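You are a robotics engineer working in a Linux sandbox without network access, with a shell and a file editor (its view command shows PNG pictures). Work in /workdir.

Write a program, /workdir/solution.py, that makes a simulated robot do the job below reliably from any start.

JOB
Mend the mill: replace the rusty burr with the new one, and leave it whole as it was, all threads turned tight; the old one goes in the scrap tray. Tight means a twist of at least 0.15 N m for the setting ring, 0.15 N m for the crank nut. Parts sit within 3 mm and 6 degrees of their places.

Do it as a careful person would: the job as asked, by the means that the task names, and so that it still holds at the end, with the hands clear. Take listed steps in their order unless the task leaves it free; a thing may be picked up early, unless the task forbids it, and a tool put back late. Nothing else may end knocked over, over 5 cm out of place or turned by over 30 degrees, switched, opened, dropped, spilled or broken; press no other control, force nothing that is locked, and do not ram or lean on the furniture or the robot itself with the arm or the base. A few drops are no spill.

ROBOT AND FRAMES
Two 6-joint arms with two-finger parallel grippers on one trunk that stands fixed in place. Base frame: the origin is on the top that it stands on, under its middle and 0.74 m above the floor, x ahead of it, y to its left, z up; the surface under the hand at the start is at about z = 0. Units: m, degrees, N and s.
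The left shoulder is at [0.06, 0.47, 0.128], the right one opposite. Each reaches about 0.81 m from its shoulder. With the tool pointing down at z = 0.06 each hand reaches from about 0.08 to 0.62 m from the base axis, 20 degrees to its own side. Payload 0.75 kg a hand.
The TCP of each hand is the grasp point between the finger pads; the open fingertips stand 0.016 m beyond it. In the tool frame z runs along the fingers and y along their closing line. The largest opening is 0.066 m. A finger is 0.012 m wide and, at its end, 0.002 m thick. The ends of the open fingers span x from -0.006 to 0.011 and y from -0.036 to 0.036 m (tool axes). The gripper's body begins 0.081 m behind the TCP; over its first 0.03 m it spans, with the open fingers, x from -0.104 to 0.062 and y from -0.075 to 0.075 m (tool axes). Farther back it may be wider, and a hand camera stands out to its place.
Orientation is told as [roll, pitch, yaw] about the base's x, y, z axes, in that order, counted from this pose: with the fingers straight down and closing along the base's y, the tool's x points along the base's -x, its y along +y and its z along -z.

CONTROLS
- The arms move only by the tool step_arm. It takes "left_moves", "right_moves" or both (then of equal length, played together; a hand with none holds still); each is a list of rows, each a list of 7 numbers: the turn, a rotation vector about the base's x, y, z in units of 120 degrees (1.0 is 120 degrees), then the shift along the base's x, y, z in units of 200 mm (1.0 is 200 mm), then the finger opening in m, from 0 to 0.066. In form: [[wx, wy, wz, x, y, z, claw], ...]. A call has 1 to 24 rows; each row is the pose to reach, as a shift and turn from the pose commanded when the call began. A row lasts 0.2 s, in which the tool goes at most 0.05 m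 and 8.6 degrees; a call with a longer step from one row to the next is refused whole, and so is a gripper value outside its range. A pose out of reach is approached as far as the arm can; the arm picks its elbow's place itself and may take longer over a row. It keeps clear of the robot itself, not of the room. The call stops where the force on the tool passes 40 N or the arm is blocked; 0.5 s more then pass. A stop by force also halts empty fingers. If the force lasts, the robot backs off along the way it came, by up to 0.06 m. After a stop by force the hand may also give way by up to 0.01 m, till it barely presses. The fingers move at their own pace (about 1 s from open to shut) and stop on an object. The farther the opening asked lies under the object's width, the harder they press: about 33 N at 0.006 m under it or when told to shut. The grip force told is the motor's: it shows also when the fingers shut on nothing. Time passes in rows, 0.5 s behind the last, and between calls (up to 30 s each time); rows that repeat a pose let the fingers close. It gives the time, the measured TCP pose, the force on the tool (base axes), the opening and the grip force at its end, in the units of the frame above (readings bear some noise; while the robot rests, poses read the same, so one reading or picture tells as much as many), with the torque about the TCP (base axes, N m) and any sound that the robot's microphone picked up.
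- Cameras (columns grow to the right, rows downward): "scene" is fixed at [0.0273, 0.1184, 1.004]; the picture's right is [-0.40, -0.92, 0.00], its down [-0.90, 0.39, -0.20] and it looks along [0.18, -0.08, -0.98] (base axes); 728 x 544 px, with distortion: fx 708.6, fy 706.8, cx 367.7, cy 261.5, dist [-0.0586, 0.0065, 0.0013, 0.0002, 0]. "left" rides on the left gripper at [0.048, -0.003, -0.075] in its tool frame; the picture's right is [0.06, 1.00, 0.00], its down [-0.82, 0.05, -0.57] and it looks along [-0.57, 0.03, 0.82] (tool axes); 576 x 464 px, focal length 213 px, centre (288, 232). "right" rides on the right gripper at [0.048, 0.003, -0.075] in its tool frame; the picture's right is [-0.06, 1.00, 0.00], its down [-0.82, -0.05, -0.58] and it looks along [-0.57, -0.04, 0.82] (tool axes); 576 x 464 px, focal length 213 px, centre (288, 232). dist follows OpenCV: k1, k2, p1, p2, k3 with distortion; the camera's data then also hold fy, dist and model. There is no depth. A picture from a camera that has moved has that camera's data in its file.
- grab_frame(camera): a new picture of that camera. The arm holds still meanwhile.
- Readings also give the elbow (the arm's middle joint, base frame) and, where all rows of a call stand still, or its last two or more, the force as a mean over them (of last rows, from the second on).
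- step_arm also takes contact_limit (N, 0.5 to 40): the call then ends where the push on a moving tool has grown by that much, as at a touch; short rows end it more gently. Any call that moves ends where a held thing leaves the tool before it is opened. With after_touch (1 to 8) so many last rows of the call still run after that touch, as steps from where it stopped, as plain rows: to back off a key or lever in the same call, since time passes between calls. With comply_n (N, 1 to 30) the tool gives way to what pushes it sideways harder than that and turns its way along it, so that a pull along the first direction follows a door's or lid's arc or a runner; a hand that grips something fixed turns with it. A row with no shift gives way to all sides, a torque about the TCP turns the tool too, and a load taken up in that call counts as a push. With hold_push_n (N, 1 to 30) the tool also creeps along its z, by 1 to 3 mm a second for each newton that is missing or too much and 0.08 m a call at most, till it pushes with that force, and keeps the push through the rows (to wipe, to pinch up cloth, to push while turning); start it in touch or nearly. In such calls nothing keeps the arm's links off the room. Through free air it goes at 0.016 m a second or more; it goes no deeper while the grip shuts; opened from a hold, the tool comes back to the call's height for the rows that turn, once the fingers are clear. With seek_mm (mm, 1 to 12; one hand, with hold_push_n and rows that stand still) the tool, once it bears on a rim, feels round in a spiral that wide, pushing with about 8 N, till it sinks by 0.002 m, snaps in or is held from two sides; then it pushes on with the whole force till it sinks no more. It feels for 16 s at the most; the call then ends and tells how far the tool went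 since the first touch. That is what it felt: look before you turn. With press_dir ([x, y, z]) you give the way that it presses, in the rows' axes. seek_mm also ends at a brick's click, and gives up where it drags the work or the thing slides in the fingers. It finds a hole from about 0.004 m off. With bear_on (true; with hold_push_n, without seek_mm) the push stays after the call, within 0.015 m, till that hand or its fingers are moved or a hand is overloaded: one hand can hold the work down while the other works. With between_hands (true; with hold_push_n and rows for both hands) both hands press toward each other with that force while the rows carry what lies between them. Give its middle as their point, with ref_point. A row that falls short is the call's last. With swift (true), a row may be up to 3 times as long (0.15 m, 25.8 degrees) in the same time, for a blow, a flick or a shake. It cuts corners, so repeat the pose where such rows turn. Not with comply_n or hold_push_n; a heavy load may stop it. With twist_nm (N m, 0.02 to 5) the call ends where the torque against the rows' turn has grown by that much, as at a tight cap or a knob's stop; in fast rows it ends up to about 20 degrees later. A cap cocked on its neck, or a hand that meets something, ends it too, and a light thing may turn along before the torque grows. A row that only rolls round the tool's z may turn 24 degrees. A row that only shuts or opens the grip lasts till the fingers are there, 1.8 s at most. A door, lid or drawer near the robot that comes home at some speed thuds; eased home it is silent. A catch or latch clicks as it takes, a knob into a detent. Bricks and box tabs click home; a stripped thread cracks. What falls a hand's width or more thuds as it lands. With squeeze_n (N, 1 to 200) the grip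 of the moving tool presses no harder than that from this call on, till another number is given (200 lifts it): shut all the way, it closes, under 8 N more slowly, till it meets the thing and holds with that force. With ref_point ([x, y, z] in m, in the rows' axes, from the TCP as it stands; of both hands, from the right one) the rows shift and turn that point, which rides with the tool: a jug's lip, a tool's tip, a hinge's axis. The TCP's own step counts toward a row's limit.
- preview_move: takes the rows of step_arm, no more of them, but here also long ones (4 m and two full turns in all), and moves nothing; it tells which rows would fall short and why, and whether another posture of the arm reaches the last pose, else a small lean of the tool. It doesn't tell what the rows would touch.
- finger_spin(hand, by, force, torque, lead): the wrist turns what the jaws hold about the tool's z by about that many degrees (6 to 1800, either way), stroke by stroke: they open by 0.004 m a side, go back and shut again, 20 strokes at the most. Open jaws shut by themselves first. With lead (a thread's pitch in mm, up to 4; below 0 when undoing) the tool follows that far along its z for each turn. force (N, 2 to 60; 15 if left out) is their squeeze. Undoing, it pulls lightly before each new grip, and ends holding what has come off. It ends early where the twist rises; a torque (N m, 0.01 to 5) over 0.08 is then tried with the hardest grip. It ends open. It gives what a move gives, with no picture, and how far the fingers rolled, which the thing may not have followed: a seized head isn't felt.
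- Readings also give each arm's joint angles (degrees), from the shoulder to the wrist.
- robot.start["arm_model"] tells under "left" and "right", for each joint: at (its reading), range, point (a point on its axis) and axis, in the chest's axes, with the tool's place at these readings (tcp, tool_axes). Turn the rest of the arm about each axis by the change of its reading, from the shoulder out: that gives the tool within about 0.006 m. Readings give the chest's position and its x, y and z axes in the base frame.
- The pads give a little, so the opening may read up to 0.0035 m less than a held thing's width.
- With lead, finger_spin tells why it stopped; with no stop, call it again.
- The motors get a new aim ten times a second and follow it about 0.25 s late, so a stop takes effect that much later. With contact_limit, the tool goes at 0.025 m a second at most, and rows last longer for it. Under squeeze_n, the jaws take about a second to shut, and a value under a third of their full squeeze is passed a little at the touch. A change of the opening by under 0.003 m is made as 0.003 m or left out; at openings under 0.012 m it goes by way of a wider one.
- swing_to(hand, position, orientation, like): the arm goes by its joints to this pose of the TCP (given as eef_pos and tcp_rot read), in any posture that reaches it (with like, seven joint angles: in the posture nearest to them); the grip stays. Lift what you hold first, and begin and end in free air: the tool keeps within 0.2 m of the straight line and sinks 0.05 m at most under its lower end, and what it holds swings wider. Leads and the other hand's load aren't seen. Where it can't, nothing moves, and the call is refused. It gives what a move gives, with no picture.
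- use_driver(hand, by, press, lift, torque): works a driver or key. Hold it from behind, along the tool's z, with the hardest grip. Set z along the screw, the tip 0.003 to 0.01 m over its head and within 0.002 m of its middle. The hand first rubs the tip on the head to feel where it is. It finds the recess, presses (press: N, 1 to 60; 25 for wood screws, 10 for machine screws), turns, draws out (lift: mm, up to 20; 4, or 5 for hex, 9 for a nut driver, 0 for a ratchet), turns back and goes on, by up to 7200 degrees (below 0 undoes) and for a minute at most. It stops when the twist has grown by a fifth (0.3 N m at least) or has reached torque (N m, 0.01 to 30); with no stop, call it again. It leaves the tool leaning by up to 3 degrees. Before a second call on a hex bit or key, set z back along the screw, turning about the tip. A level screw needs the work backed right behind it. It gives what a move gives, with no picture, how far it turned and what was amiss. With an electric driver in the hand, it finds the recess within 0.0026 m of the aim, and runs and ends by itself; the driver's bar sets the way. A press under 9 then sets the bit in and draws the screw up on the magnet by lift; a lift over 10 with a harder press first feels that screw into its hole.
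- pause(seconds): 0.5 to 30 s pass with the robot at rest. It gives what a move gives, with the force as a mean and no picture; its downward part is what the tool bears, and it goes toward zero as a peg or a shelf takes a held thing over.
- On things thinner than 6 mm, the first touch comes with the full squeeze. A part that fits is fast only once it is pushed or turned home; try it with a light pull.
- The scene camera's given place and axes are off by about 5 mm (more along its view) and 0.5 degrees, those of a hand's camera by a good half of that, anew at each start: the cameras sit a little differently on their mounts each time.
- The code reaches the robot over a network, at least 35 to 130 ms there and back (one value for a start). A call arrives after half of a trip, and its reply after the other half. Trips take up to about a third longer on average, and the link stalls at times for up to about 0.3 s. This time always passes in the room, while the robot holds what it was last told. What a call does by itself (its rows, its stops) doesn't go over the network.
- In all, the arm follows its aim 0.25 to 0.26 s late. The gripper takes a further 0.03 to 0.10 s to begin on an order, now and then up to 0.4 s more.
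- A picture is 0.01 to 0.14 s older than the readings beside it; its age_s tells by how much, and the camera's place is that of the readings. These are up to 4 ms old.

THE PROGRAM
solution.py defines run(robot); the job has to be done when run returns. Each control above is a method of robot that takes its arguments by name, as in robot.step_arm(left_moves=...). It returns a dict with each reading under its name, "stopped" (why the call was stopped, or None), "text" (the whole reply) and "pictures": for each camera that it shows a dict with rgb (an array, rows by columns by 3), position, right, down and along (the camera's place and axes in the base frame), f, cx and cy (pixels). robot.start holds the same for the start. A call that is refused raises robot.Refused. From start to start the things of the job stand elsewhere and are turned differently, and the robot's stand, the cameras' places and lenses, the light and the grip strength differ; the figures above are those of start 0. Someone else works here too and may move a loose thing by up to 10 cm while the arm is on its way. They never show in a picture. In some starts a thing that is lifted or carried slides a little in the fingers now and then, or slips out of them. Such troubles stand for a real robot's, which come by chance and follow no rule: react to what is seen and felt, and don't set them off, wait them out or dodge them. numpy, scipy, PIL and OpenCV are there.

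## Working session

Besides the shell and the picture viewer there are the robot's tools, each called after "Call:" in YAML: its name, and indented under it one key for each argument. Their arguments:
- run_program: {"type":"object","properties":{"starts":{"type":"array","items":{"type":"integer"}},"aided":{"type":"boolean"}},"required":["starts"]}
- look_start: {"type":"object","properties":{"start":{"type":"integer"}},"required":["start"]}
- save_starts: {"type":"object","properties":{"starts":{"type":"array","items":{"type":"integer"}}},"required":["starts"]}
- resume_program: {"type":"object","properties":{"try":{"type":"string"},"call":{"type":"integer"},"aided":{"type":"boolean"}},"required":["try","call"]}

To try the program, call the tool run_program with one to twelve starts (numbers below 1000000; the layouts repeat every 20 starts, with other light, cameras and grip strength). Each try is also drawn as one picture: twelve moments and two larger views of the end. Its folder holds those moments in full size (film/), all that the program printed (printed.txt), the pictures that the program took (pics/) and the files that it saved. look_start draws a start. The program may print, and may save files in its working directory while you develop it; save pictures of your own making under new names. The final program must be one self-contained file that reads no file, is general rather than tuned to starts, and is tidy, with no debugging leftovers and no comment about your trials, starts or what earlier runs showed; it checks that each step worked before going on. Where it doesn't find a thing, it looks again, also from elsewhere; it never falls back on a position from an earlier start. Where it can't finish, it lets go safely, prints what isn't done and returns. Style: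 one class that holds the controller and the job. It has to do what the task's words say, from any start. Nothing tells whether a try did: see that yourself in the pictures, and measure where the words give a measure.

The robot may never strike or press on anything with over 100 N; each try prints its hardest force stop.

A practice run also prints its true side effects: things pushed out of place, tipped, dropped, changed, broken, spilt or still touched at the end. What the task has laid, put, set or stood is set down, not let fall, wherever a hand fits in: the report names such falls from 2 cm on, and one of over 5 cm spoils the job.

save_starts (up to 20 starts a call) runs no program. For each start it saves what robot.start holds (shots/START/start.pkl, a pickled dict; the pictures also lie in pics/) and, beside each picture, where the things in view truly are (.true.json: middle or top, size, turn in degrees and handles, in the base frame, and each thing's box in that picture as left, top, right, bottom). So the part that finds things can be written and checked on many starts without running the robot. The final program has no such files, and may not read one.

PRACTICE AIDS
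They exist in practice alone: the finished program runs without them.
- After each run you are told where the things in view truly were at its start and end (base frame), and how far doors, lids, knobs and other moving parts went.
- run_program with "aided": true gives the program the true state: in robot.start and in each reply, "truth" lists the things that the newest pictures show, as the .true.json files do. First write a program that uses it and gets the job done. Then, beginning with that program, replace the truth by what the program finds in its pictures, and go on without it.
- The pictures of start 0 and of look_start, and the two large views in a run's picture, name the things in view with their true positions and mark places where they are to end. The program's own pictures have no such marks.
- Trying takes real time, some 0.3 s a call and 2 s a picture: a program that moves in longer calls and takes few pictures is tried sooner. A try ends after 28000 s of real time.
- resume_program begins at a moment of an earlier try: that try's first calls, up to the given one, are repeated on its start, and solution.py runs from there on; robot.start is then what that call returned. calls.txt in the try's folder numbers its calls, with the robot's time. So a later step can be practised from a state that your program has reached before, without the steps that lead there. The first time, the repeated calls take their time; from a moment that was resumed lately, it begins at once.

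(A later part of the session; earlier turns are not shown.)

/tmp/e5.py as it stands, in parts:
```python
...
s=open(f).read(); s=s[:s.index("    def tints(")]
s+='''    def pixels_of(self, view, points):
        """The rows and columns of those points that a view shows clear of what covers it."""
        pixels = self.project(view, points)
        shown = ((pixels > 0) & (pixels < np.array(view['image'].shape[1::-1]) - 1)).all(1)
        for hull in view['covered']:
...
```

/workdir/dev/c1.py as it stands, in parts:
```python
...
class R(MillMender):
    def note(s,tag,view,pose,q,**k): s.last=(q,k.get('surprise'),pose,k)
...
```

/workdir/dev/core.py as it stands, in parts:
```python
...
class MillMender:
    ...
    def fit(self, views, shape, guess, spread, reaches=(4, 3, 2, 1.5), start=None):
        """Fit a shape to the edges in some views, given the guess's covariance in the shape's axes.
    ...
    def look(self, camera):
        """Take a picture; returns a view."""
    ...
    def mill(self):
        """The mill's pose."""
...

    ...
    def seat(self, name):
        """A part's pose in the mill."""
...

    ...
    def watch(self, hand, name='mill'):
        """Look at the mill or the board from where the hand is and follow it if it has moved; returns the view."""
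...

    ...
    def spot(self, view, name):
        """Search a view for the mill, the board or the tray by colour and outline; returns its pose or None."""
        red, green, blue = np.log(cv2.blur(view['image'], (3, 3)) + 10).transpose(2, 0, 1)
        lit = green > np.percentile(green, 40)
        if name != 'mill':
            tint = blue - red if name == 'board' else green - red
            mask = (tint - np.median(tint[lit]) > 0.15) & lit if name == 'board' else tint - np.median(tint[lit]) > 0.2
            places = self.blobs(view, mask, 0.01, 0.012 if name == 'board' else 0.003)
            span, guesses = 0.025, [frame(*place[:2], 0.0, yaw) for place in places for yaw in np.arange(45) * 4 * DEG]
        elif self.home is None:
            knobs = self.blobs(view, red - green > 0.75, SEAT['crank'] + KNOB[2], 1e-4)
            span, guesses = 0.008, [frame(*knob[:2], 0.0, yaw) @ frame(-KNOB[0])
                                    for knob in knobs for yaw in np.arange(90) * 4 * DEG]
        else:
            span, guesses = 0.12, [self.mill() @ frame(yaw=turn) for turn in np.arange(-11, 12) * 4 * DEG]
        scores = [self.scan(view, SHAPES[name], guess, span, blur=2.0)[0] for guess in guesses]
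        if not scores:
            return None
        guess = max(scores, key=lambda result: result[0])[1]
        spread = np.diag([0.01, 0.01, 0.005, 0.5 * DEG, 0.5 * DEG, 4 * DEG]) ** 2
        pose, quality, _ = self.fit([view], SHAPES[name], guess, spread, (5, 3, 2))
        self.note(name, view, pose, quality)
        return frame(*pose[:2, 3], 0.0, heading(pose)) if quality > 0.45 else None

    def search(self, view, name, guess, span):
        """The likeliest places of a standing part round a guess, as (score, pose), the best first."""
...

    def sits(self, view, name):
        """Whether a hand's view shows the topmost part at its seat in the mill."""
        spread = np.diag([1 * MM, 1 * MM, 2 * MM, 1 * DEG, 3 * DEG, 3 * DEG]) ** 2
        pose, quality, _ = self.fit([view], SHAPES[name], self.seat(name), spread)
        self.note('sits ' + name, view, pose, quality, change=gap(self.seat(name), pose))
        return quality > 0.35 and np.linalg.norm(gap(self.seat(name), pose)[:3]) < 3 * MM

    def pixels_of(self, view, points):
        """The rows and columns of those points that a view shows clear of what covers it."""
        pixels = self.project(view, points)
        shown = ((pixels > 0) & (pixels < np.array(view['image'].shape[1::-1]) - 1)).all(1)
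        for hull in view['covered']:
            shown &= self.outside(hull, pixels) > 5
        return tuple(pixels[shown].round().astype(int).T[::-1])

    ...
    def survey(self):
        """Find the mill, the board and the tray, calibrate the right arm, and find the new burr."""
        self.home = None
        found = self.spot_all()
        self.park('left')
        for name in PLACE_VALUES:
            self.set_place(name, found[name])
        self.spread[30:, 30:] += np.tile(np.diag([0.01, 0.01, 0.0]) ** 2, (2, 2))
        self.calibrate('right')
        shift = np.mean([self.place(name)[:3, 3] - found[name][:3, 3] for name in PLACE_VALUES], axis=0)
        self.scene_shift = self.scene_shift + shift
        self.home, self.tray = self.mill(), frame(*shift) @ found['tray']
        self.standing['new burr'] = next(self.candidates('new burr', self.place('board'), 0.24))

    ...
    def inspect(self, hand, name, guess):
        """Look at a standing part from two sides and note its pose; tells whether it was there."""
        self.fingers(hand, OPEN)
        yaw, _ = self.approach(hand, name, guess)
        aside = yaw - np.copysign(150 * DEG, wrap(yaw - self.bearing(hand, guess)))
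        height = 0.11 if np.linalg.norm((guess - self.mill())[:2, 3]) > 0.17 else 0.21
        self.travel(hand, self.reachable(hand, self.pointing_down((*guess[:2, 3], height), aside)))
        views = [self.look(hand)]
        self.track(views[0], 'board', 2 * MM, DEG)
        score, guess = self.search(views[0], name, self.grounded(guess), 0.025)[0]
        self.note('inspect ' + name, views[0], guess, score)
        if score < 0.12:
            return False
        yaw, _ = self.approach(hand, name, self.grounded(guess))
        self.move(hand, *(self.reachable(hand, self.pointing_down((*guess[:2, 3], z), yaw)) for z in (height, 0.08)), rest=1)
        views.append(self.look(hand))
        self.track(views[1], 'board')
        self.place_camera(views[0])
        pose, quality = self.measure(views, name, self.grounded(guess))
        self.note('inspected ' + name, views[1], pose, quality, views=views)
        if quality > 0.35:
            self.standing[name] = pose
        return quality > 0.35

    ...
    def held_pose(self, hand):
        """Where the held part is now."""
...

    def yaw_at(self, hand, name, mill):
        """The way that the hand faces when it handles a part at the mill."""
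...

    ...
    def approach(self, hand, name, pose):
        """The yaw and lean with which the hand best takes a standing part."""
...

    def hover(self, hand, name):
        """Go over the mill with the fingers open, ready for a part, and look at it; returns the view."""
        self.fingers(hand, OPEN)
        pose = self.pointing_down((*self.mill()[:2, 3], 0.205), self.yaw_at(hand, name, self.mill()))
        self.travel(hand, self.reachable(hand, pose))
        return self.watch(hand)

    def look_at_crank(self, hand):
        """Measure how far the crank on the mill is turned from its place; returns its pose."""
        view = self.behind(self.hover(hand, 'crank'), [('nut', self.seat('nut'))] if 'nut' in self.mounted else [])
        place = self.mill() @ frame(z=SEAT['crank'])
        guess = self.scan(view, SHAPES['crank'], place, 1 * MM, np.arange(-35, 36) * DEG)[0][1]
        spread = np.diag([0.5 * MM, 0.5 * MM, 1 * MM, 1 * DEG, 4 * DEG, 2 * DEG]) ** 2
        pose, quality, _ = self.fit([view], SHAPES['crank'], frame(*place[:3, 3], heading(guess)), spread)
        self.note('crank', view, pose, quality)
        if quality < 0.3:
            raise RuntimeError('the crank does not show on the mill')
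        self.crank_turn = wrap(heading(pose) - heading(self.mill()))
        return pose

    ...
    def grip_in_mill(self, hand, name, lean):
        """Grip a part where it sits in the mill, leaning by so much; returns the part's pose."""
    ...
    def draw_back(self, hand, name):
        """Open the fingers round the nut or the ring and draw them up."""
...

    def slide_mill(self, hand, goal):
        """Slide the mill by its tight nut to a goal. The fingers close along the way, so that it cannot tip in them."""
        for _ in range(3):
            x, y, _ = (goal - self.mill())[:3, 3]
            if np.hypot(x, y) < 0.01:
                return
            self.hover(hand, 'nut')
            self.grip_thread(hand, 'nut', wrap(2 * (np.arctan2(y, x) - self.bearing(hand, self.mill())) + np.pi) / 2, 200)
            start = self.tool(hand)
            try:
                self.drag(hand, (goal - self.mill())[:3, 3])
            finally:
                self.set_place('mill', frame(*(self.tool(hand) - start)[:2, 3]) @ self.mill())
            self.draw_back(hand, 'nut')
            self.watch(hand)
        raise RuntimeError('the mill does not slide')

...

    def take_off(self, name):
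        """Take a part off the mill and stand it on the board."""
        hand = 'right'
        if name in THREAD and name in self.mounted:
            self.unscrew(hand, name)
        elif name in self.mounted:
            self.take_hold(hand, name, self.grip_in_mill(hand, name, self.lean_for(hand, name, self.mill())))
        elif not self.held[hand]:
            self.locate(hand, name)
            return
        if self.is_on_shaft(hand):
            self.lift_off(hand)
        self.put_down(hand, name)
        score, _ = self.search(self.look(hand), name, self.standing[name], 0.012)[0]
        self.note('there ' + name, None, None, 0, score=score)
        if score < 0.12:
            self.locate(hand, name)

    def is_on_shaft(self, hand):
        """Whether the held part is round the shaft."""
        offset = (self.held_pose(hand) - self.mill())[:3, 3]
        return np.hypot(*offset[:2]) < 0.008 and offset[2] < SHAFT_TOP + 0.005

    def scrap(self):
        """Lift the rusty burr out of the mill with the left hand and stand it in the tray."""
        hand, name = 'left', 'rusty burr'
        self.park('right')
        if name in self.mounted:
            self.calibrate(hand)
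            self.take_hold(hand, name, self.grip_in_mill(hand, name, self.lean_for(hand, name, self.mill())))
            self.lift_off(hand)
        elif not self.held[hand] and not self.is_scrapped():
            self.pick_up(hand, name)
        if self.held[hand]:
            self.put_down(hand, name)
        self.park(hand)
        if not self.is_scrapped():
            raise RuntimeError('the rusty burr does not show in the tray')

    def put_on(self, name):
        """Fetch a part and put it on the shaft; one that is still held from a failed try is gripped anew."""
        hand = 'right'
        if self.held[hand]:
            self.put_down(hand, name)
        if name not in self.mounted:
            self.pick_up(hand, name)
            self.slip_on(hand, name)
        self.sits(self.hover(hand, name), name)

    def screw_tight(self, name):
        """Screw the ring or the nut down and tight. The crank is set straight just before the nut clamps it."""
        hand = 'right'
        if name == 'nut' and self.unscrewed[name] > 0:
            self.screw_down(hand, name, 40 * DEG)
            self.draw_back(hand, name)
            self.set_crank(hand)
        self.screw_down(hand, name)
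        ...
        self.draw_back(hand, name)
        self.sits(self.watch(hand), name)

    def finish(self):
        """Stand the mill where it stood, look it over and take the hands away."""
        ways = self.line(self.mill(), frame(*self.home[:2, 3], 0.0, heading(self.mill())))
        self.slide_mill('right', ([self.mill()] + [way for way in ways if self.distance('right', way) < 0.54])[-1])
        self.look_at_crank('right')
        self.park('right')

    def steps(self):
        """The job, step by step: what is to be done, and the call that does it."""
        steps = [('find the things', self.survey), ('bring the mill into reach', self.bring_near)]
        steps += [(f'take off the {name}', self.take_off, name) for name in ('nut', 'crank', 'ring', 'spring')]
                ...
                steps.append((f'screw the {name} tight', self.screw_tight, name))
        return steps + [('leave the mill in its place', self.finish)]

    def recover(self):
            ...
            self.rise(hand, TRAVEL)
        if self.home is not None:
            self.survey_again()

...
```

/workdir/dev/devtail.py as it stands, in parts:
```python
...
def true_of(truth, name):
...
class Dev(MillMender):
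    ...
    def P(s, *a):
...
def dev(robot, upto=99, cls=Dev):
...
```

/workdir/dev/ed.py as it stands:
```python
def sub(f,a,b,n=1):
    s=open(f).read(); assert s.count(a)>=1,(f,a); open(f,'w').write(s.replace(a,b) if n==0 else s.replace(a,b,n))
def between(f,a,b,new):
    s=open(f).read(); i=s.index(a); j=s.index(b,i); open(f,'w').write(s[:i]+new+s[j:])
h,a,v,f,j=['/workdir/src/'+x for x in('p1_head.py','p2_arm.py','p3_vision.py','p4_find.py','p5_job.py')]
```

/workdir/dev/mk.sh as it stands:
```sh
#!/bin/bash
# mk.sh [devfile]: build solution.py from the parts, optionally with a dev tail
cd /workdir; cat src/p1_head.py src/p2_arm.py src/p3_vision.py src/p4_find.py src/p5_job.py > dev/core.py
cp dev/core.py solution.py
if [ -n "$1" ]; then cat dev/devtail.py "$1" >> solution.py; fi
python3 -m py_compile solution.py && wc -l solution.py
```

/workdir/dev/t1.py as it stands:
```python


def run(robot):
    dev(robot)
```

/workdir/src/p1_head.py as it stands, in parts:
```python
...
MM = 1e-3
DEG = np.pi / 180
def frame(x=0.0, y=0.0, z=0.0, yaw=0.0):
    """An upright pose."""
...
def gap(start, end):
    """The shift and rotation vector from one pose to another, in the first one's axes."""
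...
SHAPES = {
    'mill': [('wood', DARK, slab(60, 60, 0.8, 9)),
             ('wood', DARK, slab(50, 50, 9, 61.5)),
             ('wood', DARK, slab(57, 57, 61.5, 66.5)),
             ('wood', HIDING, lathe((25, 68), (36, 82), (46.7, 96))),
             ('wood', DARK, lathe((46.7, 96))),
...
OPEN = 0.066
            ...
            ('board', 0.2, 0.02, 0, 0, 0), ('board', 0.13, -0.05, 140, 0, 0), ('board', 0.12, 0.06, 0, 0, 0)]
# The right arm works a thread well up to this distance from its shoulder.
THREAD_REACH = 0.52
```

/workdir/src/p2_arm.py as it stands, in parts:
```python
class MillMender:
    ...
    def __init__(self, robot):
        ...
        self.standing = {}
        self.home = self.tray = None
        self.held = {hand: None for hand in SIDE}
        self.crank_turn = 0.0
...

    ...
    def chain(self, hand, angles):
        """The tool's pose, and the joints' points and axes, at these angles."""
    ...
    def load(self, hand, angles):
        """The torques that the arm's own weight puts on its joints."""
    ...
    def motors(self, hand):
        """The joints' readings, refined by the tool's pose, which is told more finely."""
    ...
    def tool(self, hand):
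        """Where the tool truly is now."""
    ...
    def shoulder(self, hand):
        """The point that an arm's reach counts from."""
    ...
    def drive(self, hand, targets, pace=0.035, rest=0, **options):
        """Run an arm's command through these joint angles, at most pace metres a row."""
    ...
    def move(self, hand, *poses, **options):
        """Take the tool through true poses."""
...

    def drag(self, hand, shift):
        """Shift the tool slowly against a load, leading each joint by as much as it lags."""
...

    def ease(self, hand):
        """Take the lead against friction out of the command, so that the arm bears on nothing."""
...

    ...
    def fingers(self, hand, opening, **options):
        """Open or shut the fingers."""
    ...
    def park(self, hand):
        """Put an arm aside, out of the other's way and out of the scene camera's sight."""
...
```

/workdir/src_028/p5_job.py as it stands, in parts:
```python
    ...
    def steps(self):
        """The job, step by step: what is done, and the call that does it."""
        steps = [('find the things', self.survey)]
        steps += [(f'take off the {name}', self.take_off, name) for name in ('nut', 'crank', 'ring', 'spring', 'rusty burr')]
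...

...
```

```bash
cd /workdir; cat > dev/t2.py <<'EOF'


class Verbose(Dev):
    def bring_near(s):
        hand = 'right'
        s.grip_in_mill(hand, 'nut', 12 * DEG)
        start = s.tool(hand)
        def show(tag):
            s.look(hand); T, tilt = true_of(s.robot.truth, 'mill'); r = s.reading
            q = s.motors(hand); pose, pts, ax = s.chain(hand, q)
            tau = np.cross(ax, pose[:3, 3] - pts) @ r[hand + '_contact_force'] + ax @ r[hand + '_torque']
            s.P(tag, 'tool', (s.tool(hand)[:3, 3] - start[:3, 3]) * 1e3, 'mill', T[:3, 3] * 1e3, 'tilt', tilt, 'q', q[[1, 2, 4]] / DEG, 'dev', (s.command[hand] - q)[[1, 2, 4]] / DEG, 'tau', tau[[1, 2, 4]], 'load', s.load(hand, q)[[1, 2, 4]], 'F', r[hand + '_contact_force'])
        show('start')
        for z in (0.008, 0.016, 0.024, 0.032, 0.04):
            s.move(hand, frame(z=z) @ start, pace=0.004); show(f'up {z}')
        base = s.command[hand].copy()
        for d in (1, 2, 3, 4, 5, 4, 3, 2, 1, 0):
            s.drive(hand, [base - np.array([0, d, 0, 0, 0, 0]) * DEG], pace=0.004); show(f'sh {d}')
        for z in (0.032, 0.024, 0.016, 0.008, 0):
            s.move(hand, frame(z=z) @ start, pace=0.004); show(f'down {z}')
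        s.draw_back(hand, 'nut'); show('off')

    def attempt(s, action, *a):
        action(*a); return True


def run(robot):
    dev(robot, 2, Verbose)
EOF
dev/mk.sh dev/t2.py
```

```text
1637 solution.py
```

Call:
resume_program:
  try: "029_start2"
  call: 32
  aided: true

```text
start 2: the program ran to its end; ended at 104 s after 62 calls; force stops 0; side effects: none; picture: runs/033_start2/film.png
truly, at the start (base frame, m): spice mill box middle [0.34, 0.001, 0.08], turned 111.0 degrees; new burr middle [0.268, -0.258, 0.029], turned 140.0 degrees; mill crank middle [0.326, 0.041, 0.157], turned 111.0 degrees; setting ring middle [0.34, 0.001, 0.132], turned 111.0 degrees; crank nut middle [0.34, 0.001, 0.161], turned 111.0 degrees; rusty burr middle [0.34, 0.001, 0.091], turned 111.0 degrees; scrap tray top [0.314, 0.158, 0.004], turned 89.0 degrees; scrap tray middle [0.314, 0.158, 0.012], turned 89.0 degrees; mill parts board middle [0.294, -0.275, 0.009], turned 84.0 degrees
truly, at the end (base frame, m): spice mill box middle [0.341, -0.004, 0.08], turned 112.0 degrees; new burr middle [0.268, -0.258, 0.029], turned 140.0 degrees; mill crank middle [0.325, 0.035, 0.157], turned 111.0 degrees; setting ring middle [0.341, -0.004, 0.132], turned 112.0 degrees; crank nut middle [0.341, -0.004, 0.161], turned 112.0 degrees; rusty burr middle [0.341, -0.004, 0.091], turned 112.0 degrees; scrap tray top [0.314, 0.158, 0.004], turned 89.0 degrees; scrap tray middle [0.314, 0.158, 0.012], turned 89.0 degrees; mill parts board middle [0.294, -0.275, 0.009], turned 84.0 degrees
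```

```bash
cd /workdir; cat runs/033_start2/log.txt | sed -E 's/  +/ /g; s/\[ /[/g' | cut -c1-260
```

```text
resume /workdir/runs/029_start2/ck_54.3_0.3406.pkl 54.3 [0.3407, -0.4742, 0.2572] 0.09999999999998899
 32 54.3 ===== 1 bring the mill into reach
 35 59.6 mill r q0.81 at [337.6 3.3 0.0] y110.9 t0.0 err [-2.4 2.3 0.0] ey-0.1 T0 surprise 0.17
 40 65.0 settle 3 [-0.2 1.5 0.4] -> [-0.3 0.9 -0.9] rot 0.1
 42 66.3 mill r q0.73 at [337.6 3.5 0.8] y110.7 t0.1 err [-2.4 2.5 0.8] ey-0.3 T0 surprise 2.7
 47 72.1 settle 5 [0.3 1.9 -0.6] -> [0.4 0.2 0.3] rot 0.1
 49 73.6 start tool [0.0 0.0 0.0] mill [340.0 1.0 0.0] tilt 0 q [31.4 56.6 79.6] dev [-1.8 -0.4 0.1] tau [0.3 -0.5 -0.7] load [8.1 3.9 0.2] F [2.0, 2.3, -0.6]
 51 74.5 up 0.008 tool [-0.3 -0.7 0.6] mill [340.0 1.0 0.0] tilt 0 q [31.7 55.9 80.5] dev [-0.7 -1.9 0.8] tau [1.5 2.5 1.5] load [8.1 3.9 0.2] F [-3.5, -7.0, -3.6]
 53 76.1 up 0.016 tool [-2.0 -2.9 4.4] mill [338.0 -2.0 4.0] tilt 0 q [32.4 53.8 83.4] dev [-1.7 -1.6 -0.5] tau [8.2 7.5 2.9] load [8.1 3.9 0.2] F [-5.3, -11.2, -16.2]
 55 77.7 up 0.024 tool [-1.1 -2.2 12.3] mill [340.0 -1.0 12.0] tilt 0 q [32.5 52.2 84.5] dev [-2.3 -1.9 0.1] tau [7.6 5.1 1.0] load [8.2 3.9 0.2] F [-1.2, -1.7, -13.9]
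 57 78.8 up 0.032 tool [-1.2 -2.9 23.7] mill [340.0 -2.0 23.0] tilt 0 q [32.6 49.9 86.6] dev [-2.0 -1.7 -0.3] tau [8.6 7.3 2.6] load [8.1 3.9 0.2] F [-5.3, -9.0, -17.2]
 59 79.8 up 0.04 tool [-0.8 -1.9 23.6] mill [340.0 -2.0 23.0] tilt 0 q [33.4 48.4 87.8] dev [-1.2 -2.5 0.4] tau [8.4 7.4 2.9] load [8.2 3.9 0.2] F [-6.0, -10.6, -16.9]
 61 81.2 sh 1 tool [-0.8 -2.0 29.1] mill [340.0 -2.0 29.0] tilt 0 q [33.5 47.1 88.8] dev [-2.4 -1.2 -0.6] tau [8.6 7.2 2.7] load [8.2 3.9 0.2] F [-5.9, -9.0, -17.2]
 63 82.5 sh 2 tool [-0.4 -0.4 29.6] mill [341.0 0.0 29.0] tilt 0 q [33.5 47.1 88.3] dev [-3.3 -1.2 -0.1] tau [6.6 2.2 -1.4] load [8.2 3.9 0.2] F [5.0, 8.2, -10.8]
 65 83.9 sh 3 tool [-1.4 -1.4 29.9] mill [339.0 -1.0 29.0] tilt 0 q [33.4 47.2 88.7] dev [-4.3 -1.3 -0.5] tau [7.6 2.5 -1.6] load [8.2 3.9 0.2] F [5.1, 10.0, -12.2]
 67 85.5 sh 4 tool [-1.2 0.2 29.1] mill [339.0 0.0 28.0] tilt 1 q [33.5 47.2 88.2] dev [-5.3 -1.3 -0.0] tau [6.8 0.1 -3.7] load [8.2 3.9 0.2] F [9.7, 19.1, -9.5]
 69 86.8 sh 5 tool [-1.6 -2.1 29.3] mill [338.0 -3.0 28.0] tilt 1 q [33.4 47.3 88.8] dev [-6.2 -1.4 -0.5] tau [9.4 3.1 -2.2] load [8.2 3.9 0.2] F [5.9, 12.0, -15.7]
 71 88.2 sh 4 tool [-0.9 -1.1 30.0] mill [339.0 -2.0 29.0] tilt 1 q [33.4 47.3 88.4] dev [-5.2 -1.4 -0.2] tau [8.9 3.9 -1.1] load [8.2 3.9 0.2] F [3.6, 7.0, -15.3]
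 73 89.5 sh 3 tool [-1.3 -1.1 30.7] mill [339.0 -1.0 30.0] tilt 1 q [33.2 47.4 88.3] dev [-4.1 -1.5 -0.1] tau [7.9 3.0 -1.4] load [8.2 3.9 0.2] F [5.2, 8.4, -13.2]
 75 90.9 sh 2 tool [-0.6 -1.9 31.0] mill [340.0 -2.0 30.0] tilt 1 q [33.3 47.3 88.5] dev [-3.1 -1.4 -0.3] tau [8.1 4.7 0.3] load [8.2 3.9 0.2] F [0.8, 0.5, -14.8]
 77 92.4 sh 1 tool [-0.4 -0.6 31.6] mill [341.0 0.0 31.0] tilt 0 q [33.2 47.3 88.2] dev [-2.1 -1.4 0.0] tau [6.7 3.8 0.2] load [8.2 3.9 0.2] F [1.3, 0.7, -12.0]
 79 93.7 sh 0 tool [-0.1 -0.8 24.9] mill [340.0 -1.0 23.0] tilt 1 q [33.9 47.3 88.4] dev [-1.7 -1.5 -0.1] tau [8.1 6.6 2.3] load [8.2 3.9 0.2] F [-4.3, -8.0, -16.0]
 81 94.9 down 0.032 tool [0.4 -0.2 14.6] mill [341.0 -1.0 12.0] tilt 1 q [33.9 49.3 86.6] dev [-3.3 -0.7 -0.5] tau [6.4 2.0 -1.5] load [8.2 3.9 0.2] F [4.3, 9.0, -10.4]
 83 96.3 down 0.024 tool [1.0 -0.0 5.2] mill [341.0 -2.0 2.0] tilt 2 q [33.8 51.1 84.9] dev [-3.6 -0.5 -0.5] tau [6.0 1.6 -1.6] load [8.3 3.9 0.2] F [5.4, 9.0, -9.9]
 85 97.7 down 0.016 tool [0.4 -0.9 1.8] mill [341.0 -2.0 0.0] tilt 1 q [33.1 53.2 83.2] dev [-3.1 -0.6 -0.6] tau [3.1 -0.1 -1.6] load [8.2 3.9 0.2] F [5.2, 8.9, -4.4]
 87 99.0 down 0.008 tool [0.3 -1.3 1.7] mill [340.0 -2.0 0.0] tilt 1 q [32.2 54.8 81.7] dev [-2.4 -0.3 -0.7] tau [0.2 -1.3 -1.2] load [8.2 3.9 0.2] F [3.5, 6.2, 0.5]
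 89 100.4 down 0 tool [0.1 -1.8 1.5] mill [340.0 -2.0 0.0] tilt 1 q [31.2 56.6 80.0] dev [-1.5 -0.4 -0.6] tau [-1.5 -1.7 -0.8] load [8.1 3.9 0.2] F [2.0, 3.4, 3.2]
 93 103.4 off tool [1.1 -2.7 35.9] mill [341.0 -4.0 0.0] tilt 0 q [32.0 48.6 87.0] dev [-0.4 -0.9 0.1] tau [0.9 2.2 1.7] load [8.1 3.9 0.2] F [-4.8, -6.9, -3.0]
 94 104.3 CHECKPOINT after 1
```

```bash
cd /workdir; python3 - <<'EOF'
import re,glob,collections,numpy as np
D=collections.defaultdict(list)
for f in sorted(glob.glob('runs/029_start*/log.txt')):
    step=None
    for l in open(f):
        m=re.search(r'===== (\d+)',l)
        if m: step=int(m.group(1))
        m=re.search(r'sits (.*?) r q([\d.]+).* T(\d+) change \[(.*)\]',l)
        if m: D['sits',step,m.group(1)].append((float(m.group(2)),np.round([float(x) for x in re.findall(r'-?[\d.]+',m.group(4))][:3],1).tolist()))
        m=re.search(r'(bare|scrapped) odd (\d+) of (\d+)',l)
        if m: D[m.group(1),step].append((int(m.group(2)),int(m.group(3))))
        m=re.search(r'there (.*) score ([\d.]+)',l)
        if m: D['there',m.group(1)].append(float(m.group(2)))
        m=re.search(r'held (.*?) [rl] q([\d.]+)',l)
        if m: D['held',m.group(1)].append(float(m.group(2)))
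        m=re.search(r' inspect (.*?) [rl] q([\d.]+)',l)
        if m: D['inspect',m.group(1)].append(float(m.group(2)))
        m=re.search(r' inspected (.*?) [rl] q([\d.]+)',l)
        if m: D['inspected',m.group(1)].append(float(m.group(2)))
        m=re.search(r'\d (crank|tray) [rl] q([\d.]+)',l)
        if m: D[m.group(1),step].append(float(m.group(2)))
for k,v in D.items():
    if k[0]=='held': print(k,np.percentile(v,[0,10,50,90]).round(2),len(v))
    else: print(k,v)
EOF
```

```text
('held', 'nut') [0.74 0.81 0.92 0.99] 52
('bare', 2) [(0, 468), (0, 482), (0, 453), (0, 480), (0, 441), (0, 392), (0, 465), (0, 458), (0, 479), (0, 432), (0, 483), (0, 467)]
('there', 'nut') [0.64, 0.55, 0.56, 0.61, 0.61, 0.53, 0.61, 0.59, 0.62, 0.64, 0.53, 0.58]
('crank', 3) [0.54, 0.62, 0.61, 0.63, 0.73, 0.73, 0.7, 0.66, 0.72, 0.63, 0.73, 0.67]
('held', 'crank') [0.55 0.6  0.67 0.72] 50
('bare', 3) [(0, 403), (0, 462), (0, 516), (0, 469), (0, 434), (0, 430), (0, 451), (0, 434), (0, 470), (0, 474), (0, 469), (0, 434)]
('there', 'crank') [0.62, 0.61, 0.62, 0.62, 0.59, 0.58, 0.63, 0.64, 0.61, 0.62, 0.62, 0.63]
('held', 'ring') [0.62 0.67 0.72 0.79] 50
('bare', 4) [(0, 453), (0, 472), (0, 465), (0, 457), (4, 391), (0, 378), (0, 461), (0, 484), (0, 516), (0, 414), (0, 426), (0, 420)]
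('there', 'ring') [0.67, 0.59, 0.63, 0.69, 0.47, 0.61, 0.62, 0.64, 0.58, 0.62, 0.54, 0.54]
('held', 'spring') [0.49 0.55 0.64 0.74] 54
('bare', 5) [(0, 330), (0, 375), (0, 356), (0, 310), (0, 374), (0, 201), (0, 328), (0, 314), (0, 362), (0, 370), (0, 353), (0, 358)]
('there', 'spring') [0.44, 0.32, 0.27, 0.32, 0.38, 0.32, 0.24, 0.47, 0.4, 0.38, 0.47, 0.44]
('held', 'rusty burr') [0.75 0.79 0.82 0.86] 24
('tray', 6) [0.95, 0.93, 0.97, 0.96, 0.91, 0.97, 0.89, 0.93, 0.95, 0.92, 0.91, 0.96]
('scrapped', 6) [(256, 1911), (201, 1911), (238, 1911), (203, 1911), (174, 1911), (198, 1911), (232, 1911), (213, 1911), (398, 1911), (221, 1911), (205, 1911), (253, 1911)]
('inspect', 'new burr') [0.41, 0.54, 0.57, 0.5, 0.64, 0.35, 0.51, 0.54, 0.58, 0.63, 0.53, 0.6]
('inspected', 'new burr') [0.7, 0.64, 0.79, 0.72, 0.8, 0.65, 0.74, 0.77, 0.74, 0.76, 0.76, 0.72]
('held', 'new burr') [0.55 0.57 0.7  0.81] 25
('sits', 7, 'new burr') [(0.62, [0.3, 0.7, 4.7]), (0.54, [0.3, -0.8, 4.8]), (0.74, [-0.5, -0.7, 5.1]), (0.69, [-0.4, -0.5, 1.1]), (0.74, [0.6, 0.4, 3.4]), (0.7, [1.0, -0.6, 2.2]), (0.74, [0.5, -0.1, 3.8]), (0.68, [-0.1, 0.0, 2.9]), (0.73, [0.3, -0.3, 0.5]), (0.64, [1.0, -0.4, 1.1]), (0.75, [0.4, -1.0, 2.6]), (0.67, [0.8, -0.1, 3.9])]
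('inspect', 'spring') [0.4, 0.31, 0.4, 0.21, 0.44, 0.45, 0.41, 0.4, 0.43, 0.37, 0.38, 0.4, 0.33]
('inspected', 'spring') [0.63, 0.47, 0.53, 0.57, 0.61, 0.52, 0.56, 0.06, 0.62, 0.58, 0.7, 0.65, 0.61]
('sits', 8, 'spring') [(0.59, [0.2, -0.8, 1.5]), (0.53, [-0.7, 0.3, 0.1]), (0.52, [0.5, 0.7, 0.4]), (0.55, [0.0, 0.1, 0.1]), (0.65, [0.5, -0.6, -0.1]), (0.51, [0.8, 0.6, 0.6]), (0.62, [0.8, 0.1, -0.3]), (0.56, [0.1, 0.1, -0.7]), (0.75, [-0.0, -0.7, 0.5]), (0.57, [1.0, 0.1, 1.4]), (0.56, [-0.6, -1.3, -0.3]), (0.47, [0.2, -0.7, 0.4])]
('inspect', 'ring') [0.71, 0.66, 0.62, 0.61, 0.56, 0.65, 0.73, 0.64, 0.66, 0.73, 0.67, 0.66, 0.58]
('inspected', 'ring') [0.13, 0.76, 0.79, 0.87, 0.86, 0.81, 0.78, 0.88, 0.82, 0.85, 0.84, 0.81, 0.74]
('sits', 9, 'ring') [(0.77, [-0.2, 0.5, 3.7]), (0.76, [-0.6, -0.7, 4.7]), (0.9, [-0.4, -0.3, 3.6]), (0.85, [-0.1, 0.1, 1.5]), (0.85, [0.1, 0.0, 1.1]), (0.8, [0.2, -0.1, 1.0]), (0.85, [0.0, 0.1, 2.3]), (0.77, [-0.1, 0.4, 2.8]), (0.8, [-0.2, 0.2, 1.8]), (0.75, [-0.0, 0.0, 1.7]), (0.87, [0.1, -0.1, 0.9]), (0.82, [0.0, -0.1, 2.0])]
('sits', 10, 'ring') [(0.83, [-0.6, 0.7, 4.8]), (0.8, [0.1, -0.8, 4.9]), (0.76, [0.1, -0.2, 1.5]), (0.8, [-0.1, -0.0, 1.7]), (0.79, [-0.1, -0.1, 1.6]), (0.78, [-0.1, -0.1, 1.1]), (0.71, [-0.1, -0.1, 0.7]), (0.81, [-0.4, 0.1, 3.1]), (0.81, [-0.4, -0.3, 2.9]), (0.79, [-0.2, -0.3, 1.9]), (0.81, [0.1, -0.1, 1.1]), (0.73, [0.0, -0.2, 1.7])]
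('inspect', 'crank') [0.63, 0.57, 0.67, 0.63, 0.65, 0.68, 0.63, 0.64, 0.64, 0.67, 0.68, 0.63]
('inspected', 'crank') [0.74, 0.77, 0.73, 0.81, 0.78, 0.77, 0.81, 0.78, 0.7, 0.79, 0.66, 0.78]
('sits', 11, 'crank') [(0.54, [1.7, -0.1, -2.5]), (0.64, [1.6, -0.4, -2.6]), (0.61, [0.6, 0.1, -0.2]), (0.67, [0.1, -0.0, 0.5]), (0.66, [0.1, 0.2, 0.8]), (0.67, [-0.2, 0.0, 0.7]), (0.72, [0.2, 0.1, 0.8]), (0.68, [0.8, -0.0, -1.1]), (0.7, [0.5, 0.0, 0.3]), (0.63, [0.7, 0.2, 0.2]), (0.67, [-0.1, 0.1, 1.3]), (0.68, [0.4, 0.1, -0.7])]
('inspect', 'nut') [0.63, 0.6, 0.69, 0.63, 0.73, 0.71, 0.7, 0.64, 0.7, 0.69, 0.6, 0.71, 0.71]
('inspected', 'nut') [0.78, 0.79, 0.86, 0.82, 0.83, 0.82, 0.24, 0.76, 0.82, 0.89, 0.83, 0.87, 0.82]
('sits', 12, 'nut') [(0.8, [0.4, 0.4, 2.7]), (0.67, [-0.3, -0.2, 2.7]), (0.79, [-0.4, -0.2, 2.0]), (0.86, [-0.0, 0.2, 1.3]), (0.89, [-0.3, -0.0, 1.6]), (0.82, [-0.2, 0.1, 1.1]), (0.88, [-0.1, 0.0, 1.8]), (0.81, [0.1, 0.4, 2.0]), (0.87, [-0.2, 0.1, 1.6]), (0.87, [-0.3, 0.0, 2.2]), (0.9, [-0.0, 0.2, 0.8]), (0.86, [-0.1, 0.1, 1.3])]
('crank', 13) [0.62, 0.64, 0.68, 0.68, 0.66, 0.63, 0.64, 0.61, 0.63, 0.69, 0.58, 0.6, 0.67, 0.69, 0.6, 0.66, 0.61, 0.6, 0.65, 0.65, 0.65, 0.63, 0.61, 0.69]
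('sits', 13, 'nut') [(0.69, [0.2, 0.4, 1.5]), (0.72, [-0.3, -0.4, 1.8]), (0.86, [-0.2, 0.1, 0.7]), (0.8, [0.1, 0.1, 0.8]), (0.92, [-0.1, 0.1, 1.1]), (0.83, [0.1, 0.0, 0.9]), (0.88, [-0.0, 0.0, 1.0]), (0.85, [0.2, 0.6, 1.8]), (0.87, [-0.2, -0.0, 1.3]), (0.82, [-0.4, 0.0, 1.1]), (0.9, [0.0, -0.0, 1.0]), (0.92, [-0.1, -0.2, 1.3])]
('crank', 14) [0.71, 0.71, 0.7, 0.62, 0.63, 0.64, 0.63, 0.57, 0.66, 0.7, 0.61, 0.64]
('tray', 1) [0.96, 0.93]
```

```bash
cd /workdir; grep -E "sits (new burr|ring)" runs/029_start{10,13,14,15}/log.txt | sed -E 's/  +/ /g; s/\[ /[/g' | cut -c1-200; grep -B3 -A9 -E "inspected (spring r q0.06|ring r q0.13|nut r q0.24)" runs/029_start*/log.txt | sed -E 's/  +/ /g; s/\[ /[/g; s/runs.029_//; s/.log.txt//' | cut -c1-170
```

```text
runs/029_start10/log.txt: 518 676.8 sits new burr r q0.62 at [299.6 -44.7 74.7] y125.2 t1.0 err [1.6 -0.7 4.7] rel [-1.8 -0.1 4.7] T0 change [0.3 0.7 4.7 0.3 -1.0 0.0]
runs/029_start10/log.txt: 716 894.5 sits ring r q0.77 at [299.4 -45.7 135.2] y124.8 t0.6 err [2.4 -1.7 3.2] rel [-0.3 -0.5 3.2] T0 change [-0.2 0.5 3.7 -0.2 -0.6 -0.2]
runs/029_start10/log.txt: 806 1003.5 sits ring r q0.83 at [299.6 -45.7 131.8] y124.8 t0.9 err [2.6 -1.7 4.8] rel [-0.2 -0.9 4.8] T0 change [-0.6 0.7 4.8 -0.4 -0.8 -0.1]
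runs/029_start13/log.txt: 475 583.3 sits new burr r q0.54 at [267.5 -26.8 74.8] y24.7 t1.2 err [0.5 -3.8 4.8] rel [0.6 -0.6 4.8] T0 change [0.3 -0.8 4.8 -0.0 -1.2 -0.1]
runs/029_start13/log.txt: 598 721.6 sits ring r q0.76 at [266.2 -27.8 136.2] y24.7 t0.3 err [-0.8 -4.8 4.2] rel [-0.2 -0.9 4.2] T0 change [-0.6 -0.7 4.7 0.0 -0.3 -0.0]
runs/029_start13/log.txt: 688 826.5 sits ring r q0.80 at [267.1 -27.1 131.9] y24.6 t1.1 err [0.1 -4.1 4.9] rel [0.4 -0.7 4.9] T0 change [0.1 -0.8 4.9 0.5 -0.9 -0.0]
runs/029_start14/log.txt: 439 571.2 sits new burr r q0.74 at [164.5 9.6 75.1] y55.1 t1.0 err [2.5 -2.4 5.1] rel [-0.7 0.2 5.1] T0 change [-0.5 -0.7 5.1 0.0 -1.0 -0.1]
runs/029_start14/log.txt: 528 684.9 sits ring r q0.90 at [164.0 9.5 135.1] y55.2 t1.0 err [3.0 -3.5 3.1] rel [-0.0 -0.5 3.1] T0 change [-0.4 -0.3 3.6 -0.0 -1.0 -0.0]
runs/029_start14/log.txt: 612 787.9 sits ring r q0.76 at [164.2 11.0 128.5] y55.0 t0.7 err [3.2 -2.0 1.5] rel [0.2 -0.0 1.5] T0 change [0.1 -0.2 1.5 -0.1 -0.7 -0.2]
runs/029_start15/log.txt: 427 563.2 sits new burr r q0.69 at [257.8 -23.8 71.1] y115.8 t0.8 err [0.8 -5.8 1.1] rel [-0.4 0.9 1.1] T0 change [-0.4 -0.5 1.1 -0.7 -0.3 0.1]
runs/029_start15/log.txt: 506 662.0 sits ring r q0.85 at [257.0 -23.9 133.0] y115.7 t0.4 err [1.0 -6.9 1.0] rel [-0.0 -0.1 1.0] T0 change [-0.1 0.1 1.5 0.4 0.1 0.1]
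runs/029_start15/log.txt: 589 765.0 sits ring r q0.80 at [257.2 -23.0 128.7] y114.9 t0.5 err [1.2 -6.0 1.7] rel [0.1 -0.1 1.7] T0 change [-0.1 -0.0 1.7 -0.2 0.4 -0.2]
start10- 663 827.6 board r q0.87 at [368.8 -291.6 -0.1] y77.5 t0.1 err [1.8 -0.6 -0.1] ey0.5 T0 surprise 0.63
start10- 663 827.6 inspect ring r q0.71 at [445.8 -225.6 10.7] y31.8 t4.9 err [1.8 0.4 2.7] rel [-0.8 1.9 2.7] T0
start10- 665 832.9 board r q0.96 at [368.9 -292.2 -0.2] y77.5 t0.1 err [1.9 -1.2 -0.2] ey0.5 T0 surprise 2.57
start10: 665 832.9 inspected ring r q0.13 at [457.1 -218.5 9.6] y31.8 t0.0 err [65.1 24.5 1.6] rel [62.5 26.0 1.6] T0
start10- 669 838.1 board s q0.93 at [368.0 -292.2 1.4] y77.5 t0.3 err [1.0 -1.2 1.4] ey0.5 T0
start10- 669 838.1 mill s q0.87 at [298.9 -44.5 -1.9] y125.2 t0.7 err [1.9 -0.5 -1.9] ey0.2 T0
start10- 669 838.1 tray s q0.83 at [350.2 185.0 -17.7] y126.9 t0.7 err [4.2 3.0 -17.7] rel [1.7 4.4 -17.7] T0
start10- 673 843.3 ring s q0.68 at [392.7 -243.3 10.7] y-0.3 t3.4 err [0.7 -0.3 2.7] rel [-1.8 1.2 2.7] T0
start10- 677 849.2 board r q0.86 at [369.1 -292.0 -0.2] y77.5 t0.0 err [2.1 -1.0 -0.2] ey0.5 T0 surprise 0.32
start10- 677 849.2 inspect ring r q0.66 at [394.1 -243.2 10.0] y-1.0 t5.9 err [2.1 -0.2 2.0] rel [-0.4 1.3 2.0] T0
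start10- 679 854.5 board r q0.89 at [369.3 -291.5 0.2] y77.6 t0.0 err [2.3 -0.5 0.2] ey0.6 T0 surprise 0.92
start10- 679 854.5 inspected ring r q0.76 at [394.1 -242.9 9.1] y-1.5 t0.0 err [2.1 0.1 1.1] rel [-0.4 1.5 1.1] T0
start10- 681 857.0 settle 0 [0.9 0.3 2.9] -> [0.9 0.3 2.9] rot 0.2
--
start19- 656 820.7 board r q0.89 at [313.9 -233.0 -1.1] y124.4 t0.1 err [-6.1 -1.0 -1.1] ey-0.6 T0 surprise 13.03
start19- 656 820.7 inspect nut r q0.70 at [410.5 -263.9 11.4] y30.5 t0.4 err [-5.5 -0.9 3.4] rel [-0.0 -0.7 3.4] T0
start19- 658 825.9 board r q0.92 at [313.3 -232.9 -0.2] y124.4 t0.1 err [-6.7 -0.9 -0.2] ey-0.6 T0 surprise 1.81
start19: 658 825.9 inspected nut r q0.24 at [422.2 -271.8 6.6] y30.4 t0.0 err [63.2 -50.8 -1.4] rel [68.6 -50.6 -1.4] T0
start19- 662 830.9 board s q0.95 at [315.5 -232.5 9.4] y124.4 t0.4 err [-4.5 -0.5 9.4] ey-0.6 T0
start19- 662 830.9 mill s q0.77 at [170.5 -11.0 3.9] y85.6 t0.5 err [-2.5 -1.0 3.9] ey-0.4 T0
start19- 662 830.9 tray s q0.94 at [324.5 109.4 -11.4] y105.1 t0.4 err [1.5 -1.6 -11.4] rel [6.9 -1.4 -11.4] T0
start19- 666 835.2 nut s q0.52 at [351.5 -222.7 8.3] y0.1 t1.2 err [-0.5 -5.7 0.3] rel [5.0 -5.5 0.3] T0
start19- 670 839.9 board r q0.98 at [313.5 -232.6 -0.4] y124.3 t0.0 err [-6.5 -0.6 -0.4] ey-0.7 T0 surprise 1.49
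start19- 670 839.9 inspect nut r q0.64 at [346.1 -217.3 11.9] y0.1 t0.5 err [-5.9 -0.3 3.9] rel [-0.5 -0.1 3.9] T0
start19- 672 844.5 board r q0.88 at [313.7 -232.5 -0.1] y124.3 t0.0 err [-6.3 -0.5 -0.1] ey-0.7 T0 surprise 0.23
start19- 672 844.5 inspected nut r q0.76 at [347.0 -217.6 9.1] y0.5 t0.0 err [-5.0 -0.6 1.1] rel [0.4 -0.3 1.1] T0
start19- 677 849.9 settle 3 [0.8 1.0 2.7] -> [0.3 0.2 0.1] rot 0.1
--
start2- 624 806.5 board r q0.88 at [293.5 -275.5 -0.4] y83.7 t0.2 err [-0.5 -0.5 -0.4] ey-0.3 T0 surprise 5.36
start2- 624 806.5 inspect spring r q0.40 at [241.5 -196.5 6.6] y-32.3 t2.0 err [-0.5 -0.5 -1.4] rel [-0.3 0.4 -1.4] T0
start2- 626 812.0 board r q0.94 at [293.5 -276.3 0.2] y83.6 t0.1 err [-0.5 -1.3 0.2] ey-0.4 T0 surprise 3.52
start2: 626 812.0 inspected spring r q0.06 at [249.6 -186.2 8.0] y-32.2 t0.0 err [-53.4 16.8 -0.0] rel [-53.2 17.6 -0.0] T0
start2- 630 817.5 board s q0.92 at [290.3 -273.3 -6.4] y83.6 t0.5 err [-3.7 1.7 -6.4] ey-0.4 T0
start2- 630 817.5 mill s q0.96 at [313.3 -22.9 -7.9] y120.2 t0.3 err [-0.7 2.1 -7.9] ey0.2 T0
start2- 630 817.5 tray s q0.92 at [315.6 160.6 -23.1] y88.6 t0.6 err [1.6 2.6 -23.1] rel [1.7 3.4 -23.1] T0
start2- 634 822.7 spring s q0.46 at [298.2 -198.6 8.6] y-0.0 t0.5 err [-4.8 4.4 0.6] rel [-4.6 5.2 0.6] T0
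start2- 638 828.1 board r q0.84 at [293.1 -275.6 -0.3] y83.6 t0.0 err [-0.9 -0.6 -0.3] ey-0.4 T0 surprise 1.29
start2- 638 828.1 inspect spring r q0.43 at [301.3 -203.7 5.8] y0.8 t0.8 err [-1.7 -0.7 -2.2] rel [-1.5 0.1 -2.2] T0
start2- 640 833.6 board r q0.92 at [293.4 -275.5 0.3] y83.7 t0.0 err [-0.6 -0.5 0.3] ey-0.3 T0 surprise 1.16
start2- 640 833.6 inspected spring r q0.62 at [301.7 -202.7 9.2] y1.5 t0.0 err [-1.3 0.3 1.2] rel [-1.1 1.1 1.2] T0
start2- 646 840.5 settle 4 [2.0 1.1 2.0] -> [0.2 0.5 -0.3] rot 0.1
```

```bash
cd /workdir; cp -r src src_033; cat > /tmp/e.py <<'EOF'
exec(open('/workdir/dev/ed.py').read())
between(a, '    def drag(self', '    def ease(self', '')
between(j, '    def slide_mill(self', '    def take_off(self', '')
sub(h, '''# The right arm works a thread well up to this distance from its shoulder.
THREAD_REACH = 0.52
''', '')
sub(a, "self.home = self.tray = None", "self.tray = None")
sub(f, "elif self.home is None:", "elif self.tray is None:")
sub(j, "        self.home = None\n", "        self.tray = None\n")
sub(j, "self.home, self.tray = self.mill(), frame(*shift) @ found['tray']", "self.tray = frame(*shift) @ found['tray']")
sub(j, "if self.home is not None:", "if self.tray is not None:")
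sub(j, "steps = [('find the things', self.survey), ('bring the mill into reach', self.bring_near)]", "steps = [('find the things', self.survey)]")
between(j, '    def finish(self', '    def steps(self', '''    def finish(self):
        """Look the mill over and take the hands away."""
        self.look_at_crank('right')
        self.park('right')
        if abs(self.crank_turn) > 6 * DEG:
            raise RuntimeError('the crank is askew')

''')
sub(j, "('leave the mill in its place', self.finish)", "('leave the crank straight', self.finish)")
between(f, '    def sits(self', '    def pixels_of(self', '''    def sits(self, view, name):
        """Whether a hand's view shows the topmost part at its seat in the mill. One view tells its height only roughly."""
        spread = np.diag([1 * MM, 1 * MM, 2 * MM, 1 * DEG, 3 * DEG, 3 * DEG]) ** 2
        pose, quality, _ = self.fit([view], SHAPES[name], self.seat(name), spread)
        self.note('sits ' + name, view, pose, quality, change=gap(self.seat(name), pose))
        return quality > 0.35 and (np.abs(gap(self.seat(name), pose)[:3]) < np.array([3, 3, 8]) * MM).all()

''')
sub(j, '''    def look_at_crank(self''', '''    def check_seat(self, hand, name):
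        """See that the topmost part sits in the mill, from more sides if need be; if it does not, it counts as lost."""
        for turn in np.array([0, 50, -50]) * DEG:
            if self.sits(self.hover(hand, name, turn), name):
                return
        self.mounted.remove(name)
        self.standing[name] = self.mill()
        raise RuntimeError(f'the {name} does not sit in the mill')

    def look_at_crank(self''')
sub(j, '''    def hover(self, hand, name):''', '''    def hover(self, hand, name, turn=0.0):''')
sub(j, "0.205), self.yaw_at(hand, name, self.mill()))", "0.205), self.yaw_at(hand, name, self.mill()) + turn)")
sub(j, "        self.sits(self.hover(hand, name), name)\n", "        self.check_seat(hand, name)\n")
sub(j, "        self.sits(self.watch(hand), name)\n", "")
sub(j, '''        self.fingers(hand, OPEN)
        yaw, _ = self.approach(hand, name, guess)
''', '''        if np.linalg.norm((guess - self.mill())[:2, 3]) < 0.1:
            return False
        self.fingers(hand, OPEN)
        yaw, _ = self.approach(hand, name, guess)
''')
between(j, '    def is_on_shaft(self', '    def scrap(self', '''    def is_at_shaft(self, hand):
        """Whether the held part is round the shaft or right above it."""
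        return np.linalg.norm((self.held_pose(hand) - self.mill())[:2, 3]) < 0.008

''')
sub(j, 'is_on_shaft', 'is_at_shaft', 0)
EOF
python3 /tmp/e.py; dev/mk.sh dev/t1.py; grep -n "home\b" src/*.py
```

```text
1582 solution.py
```

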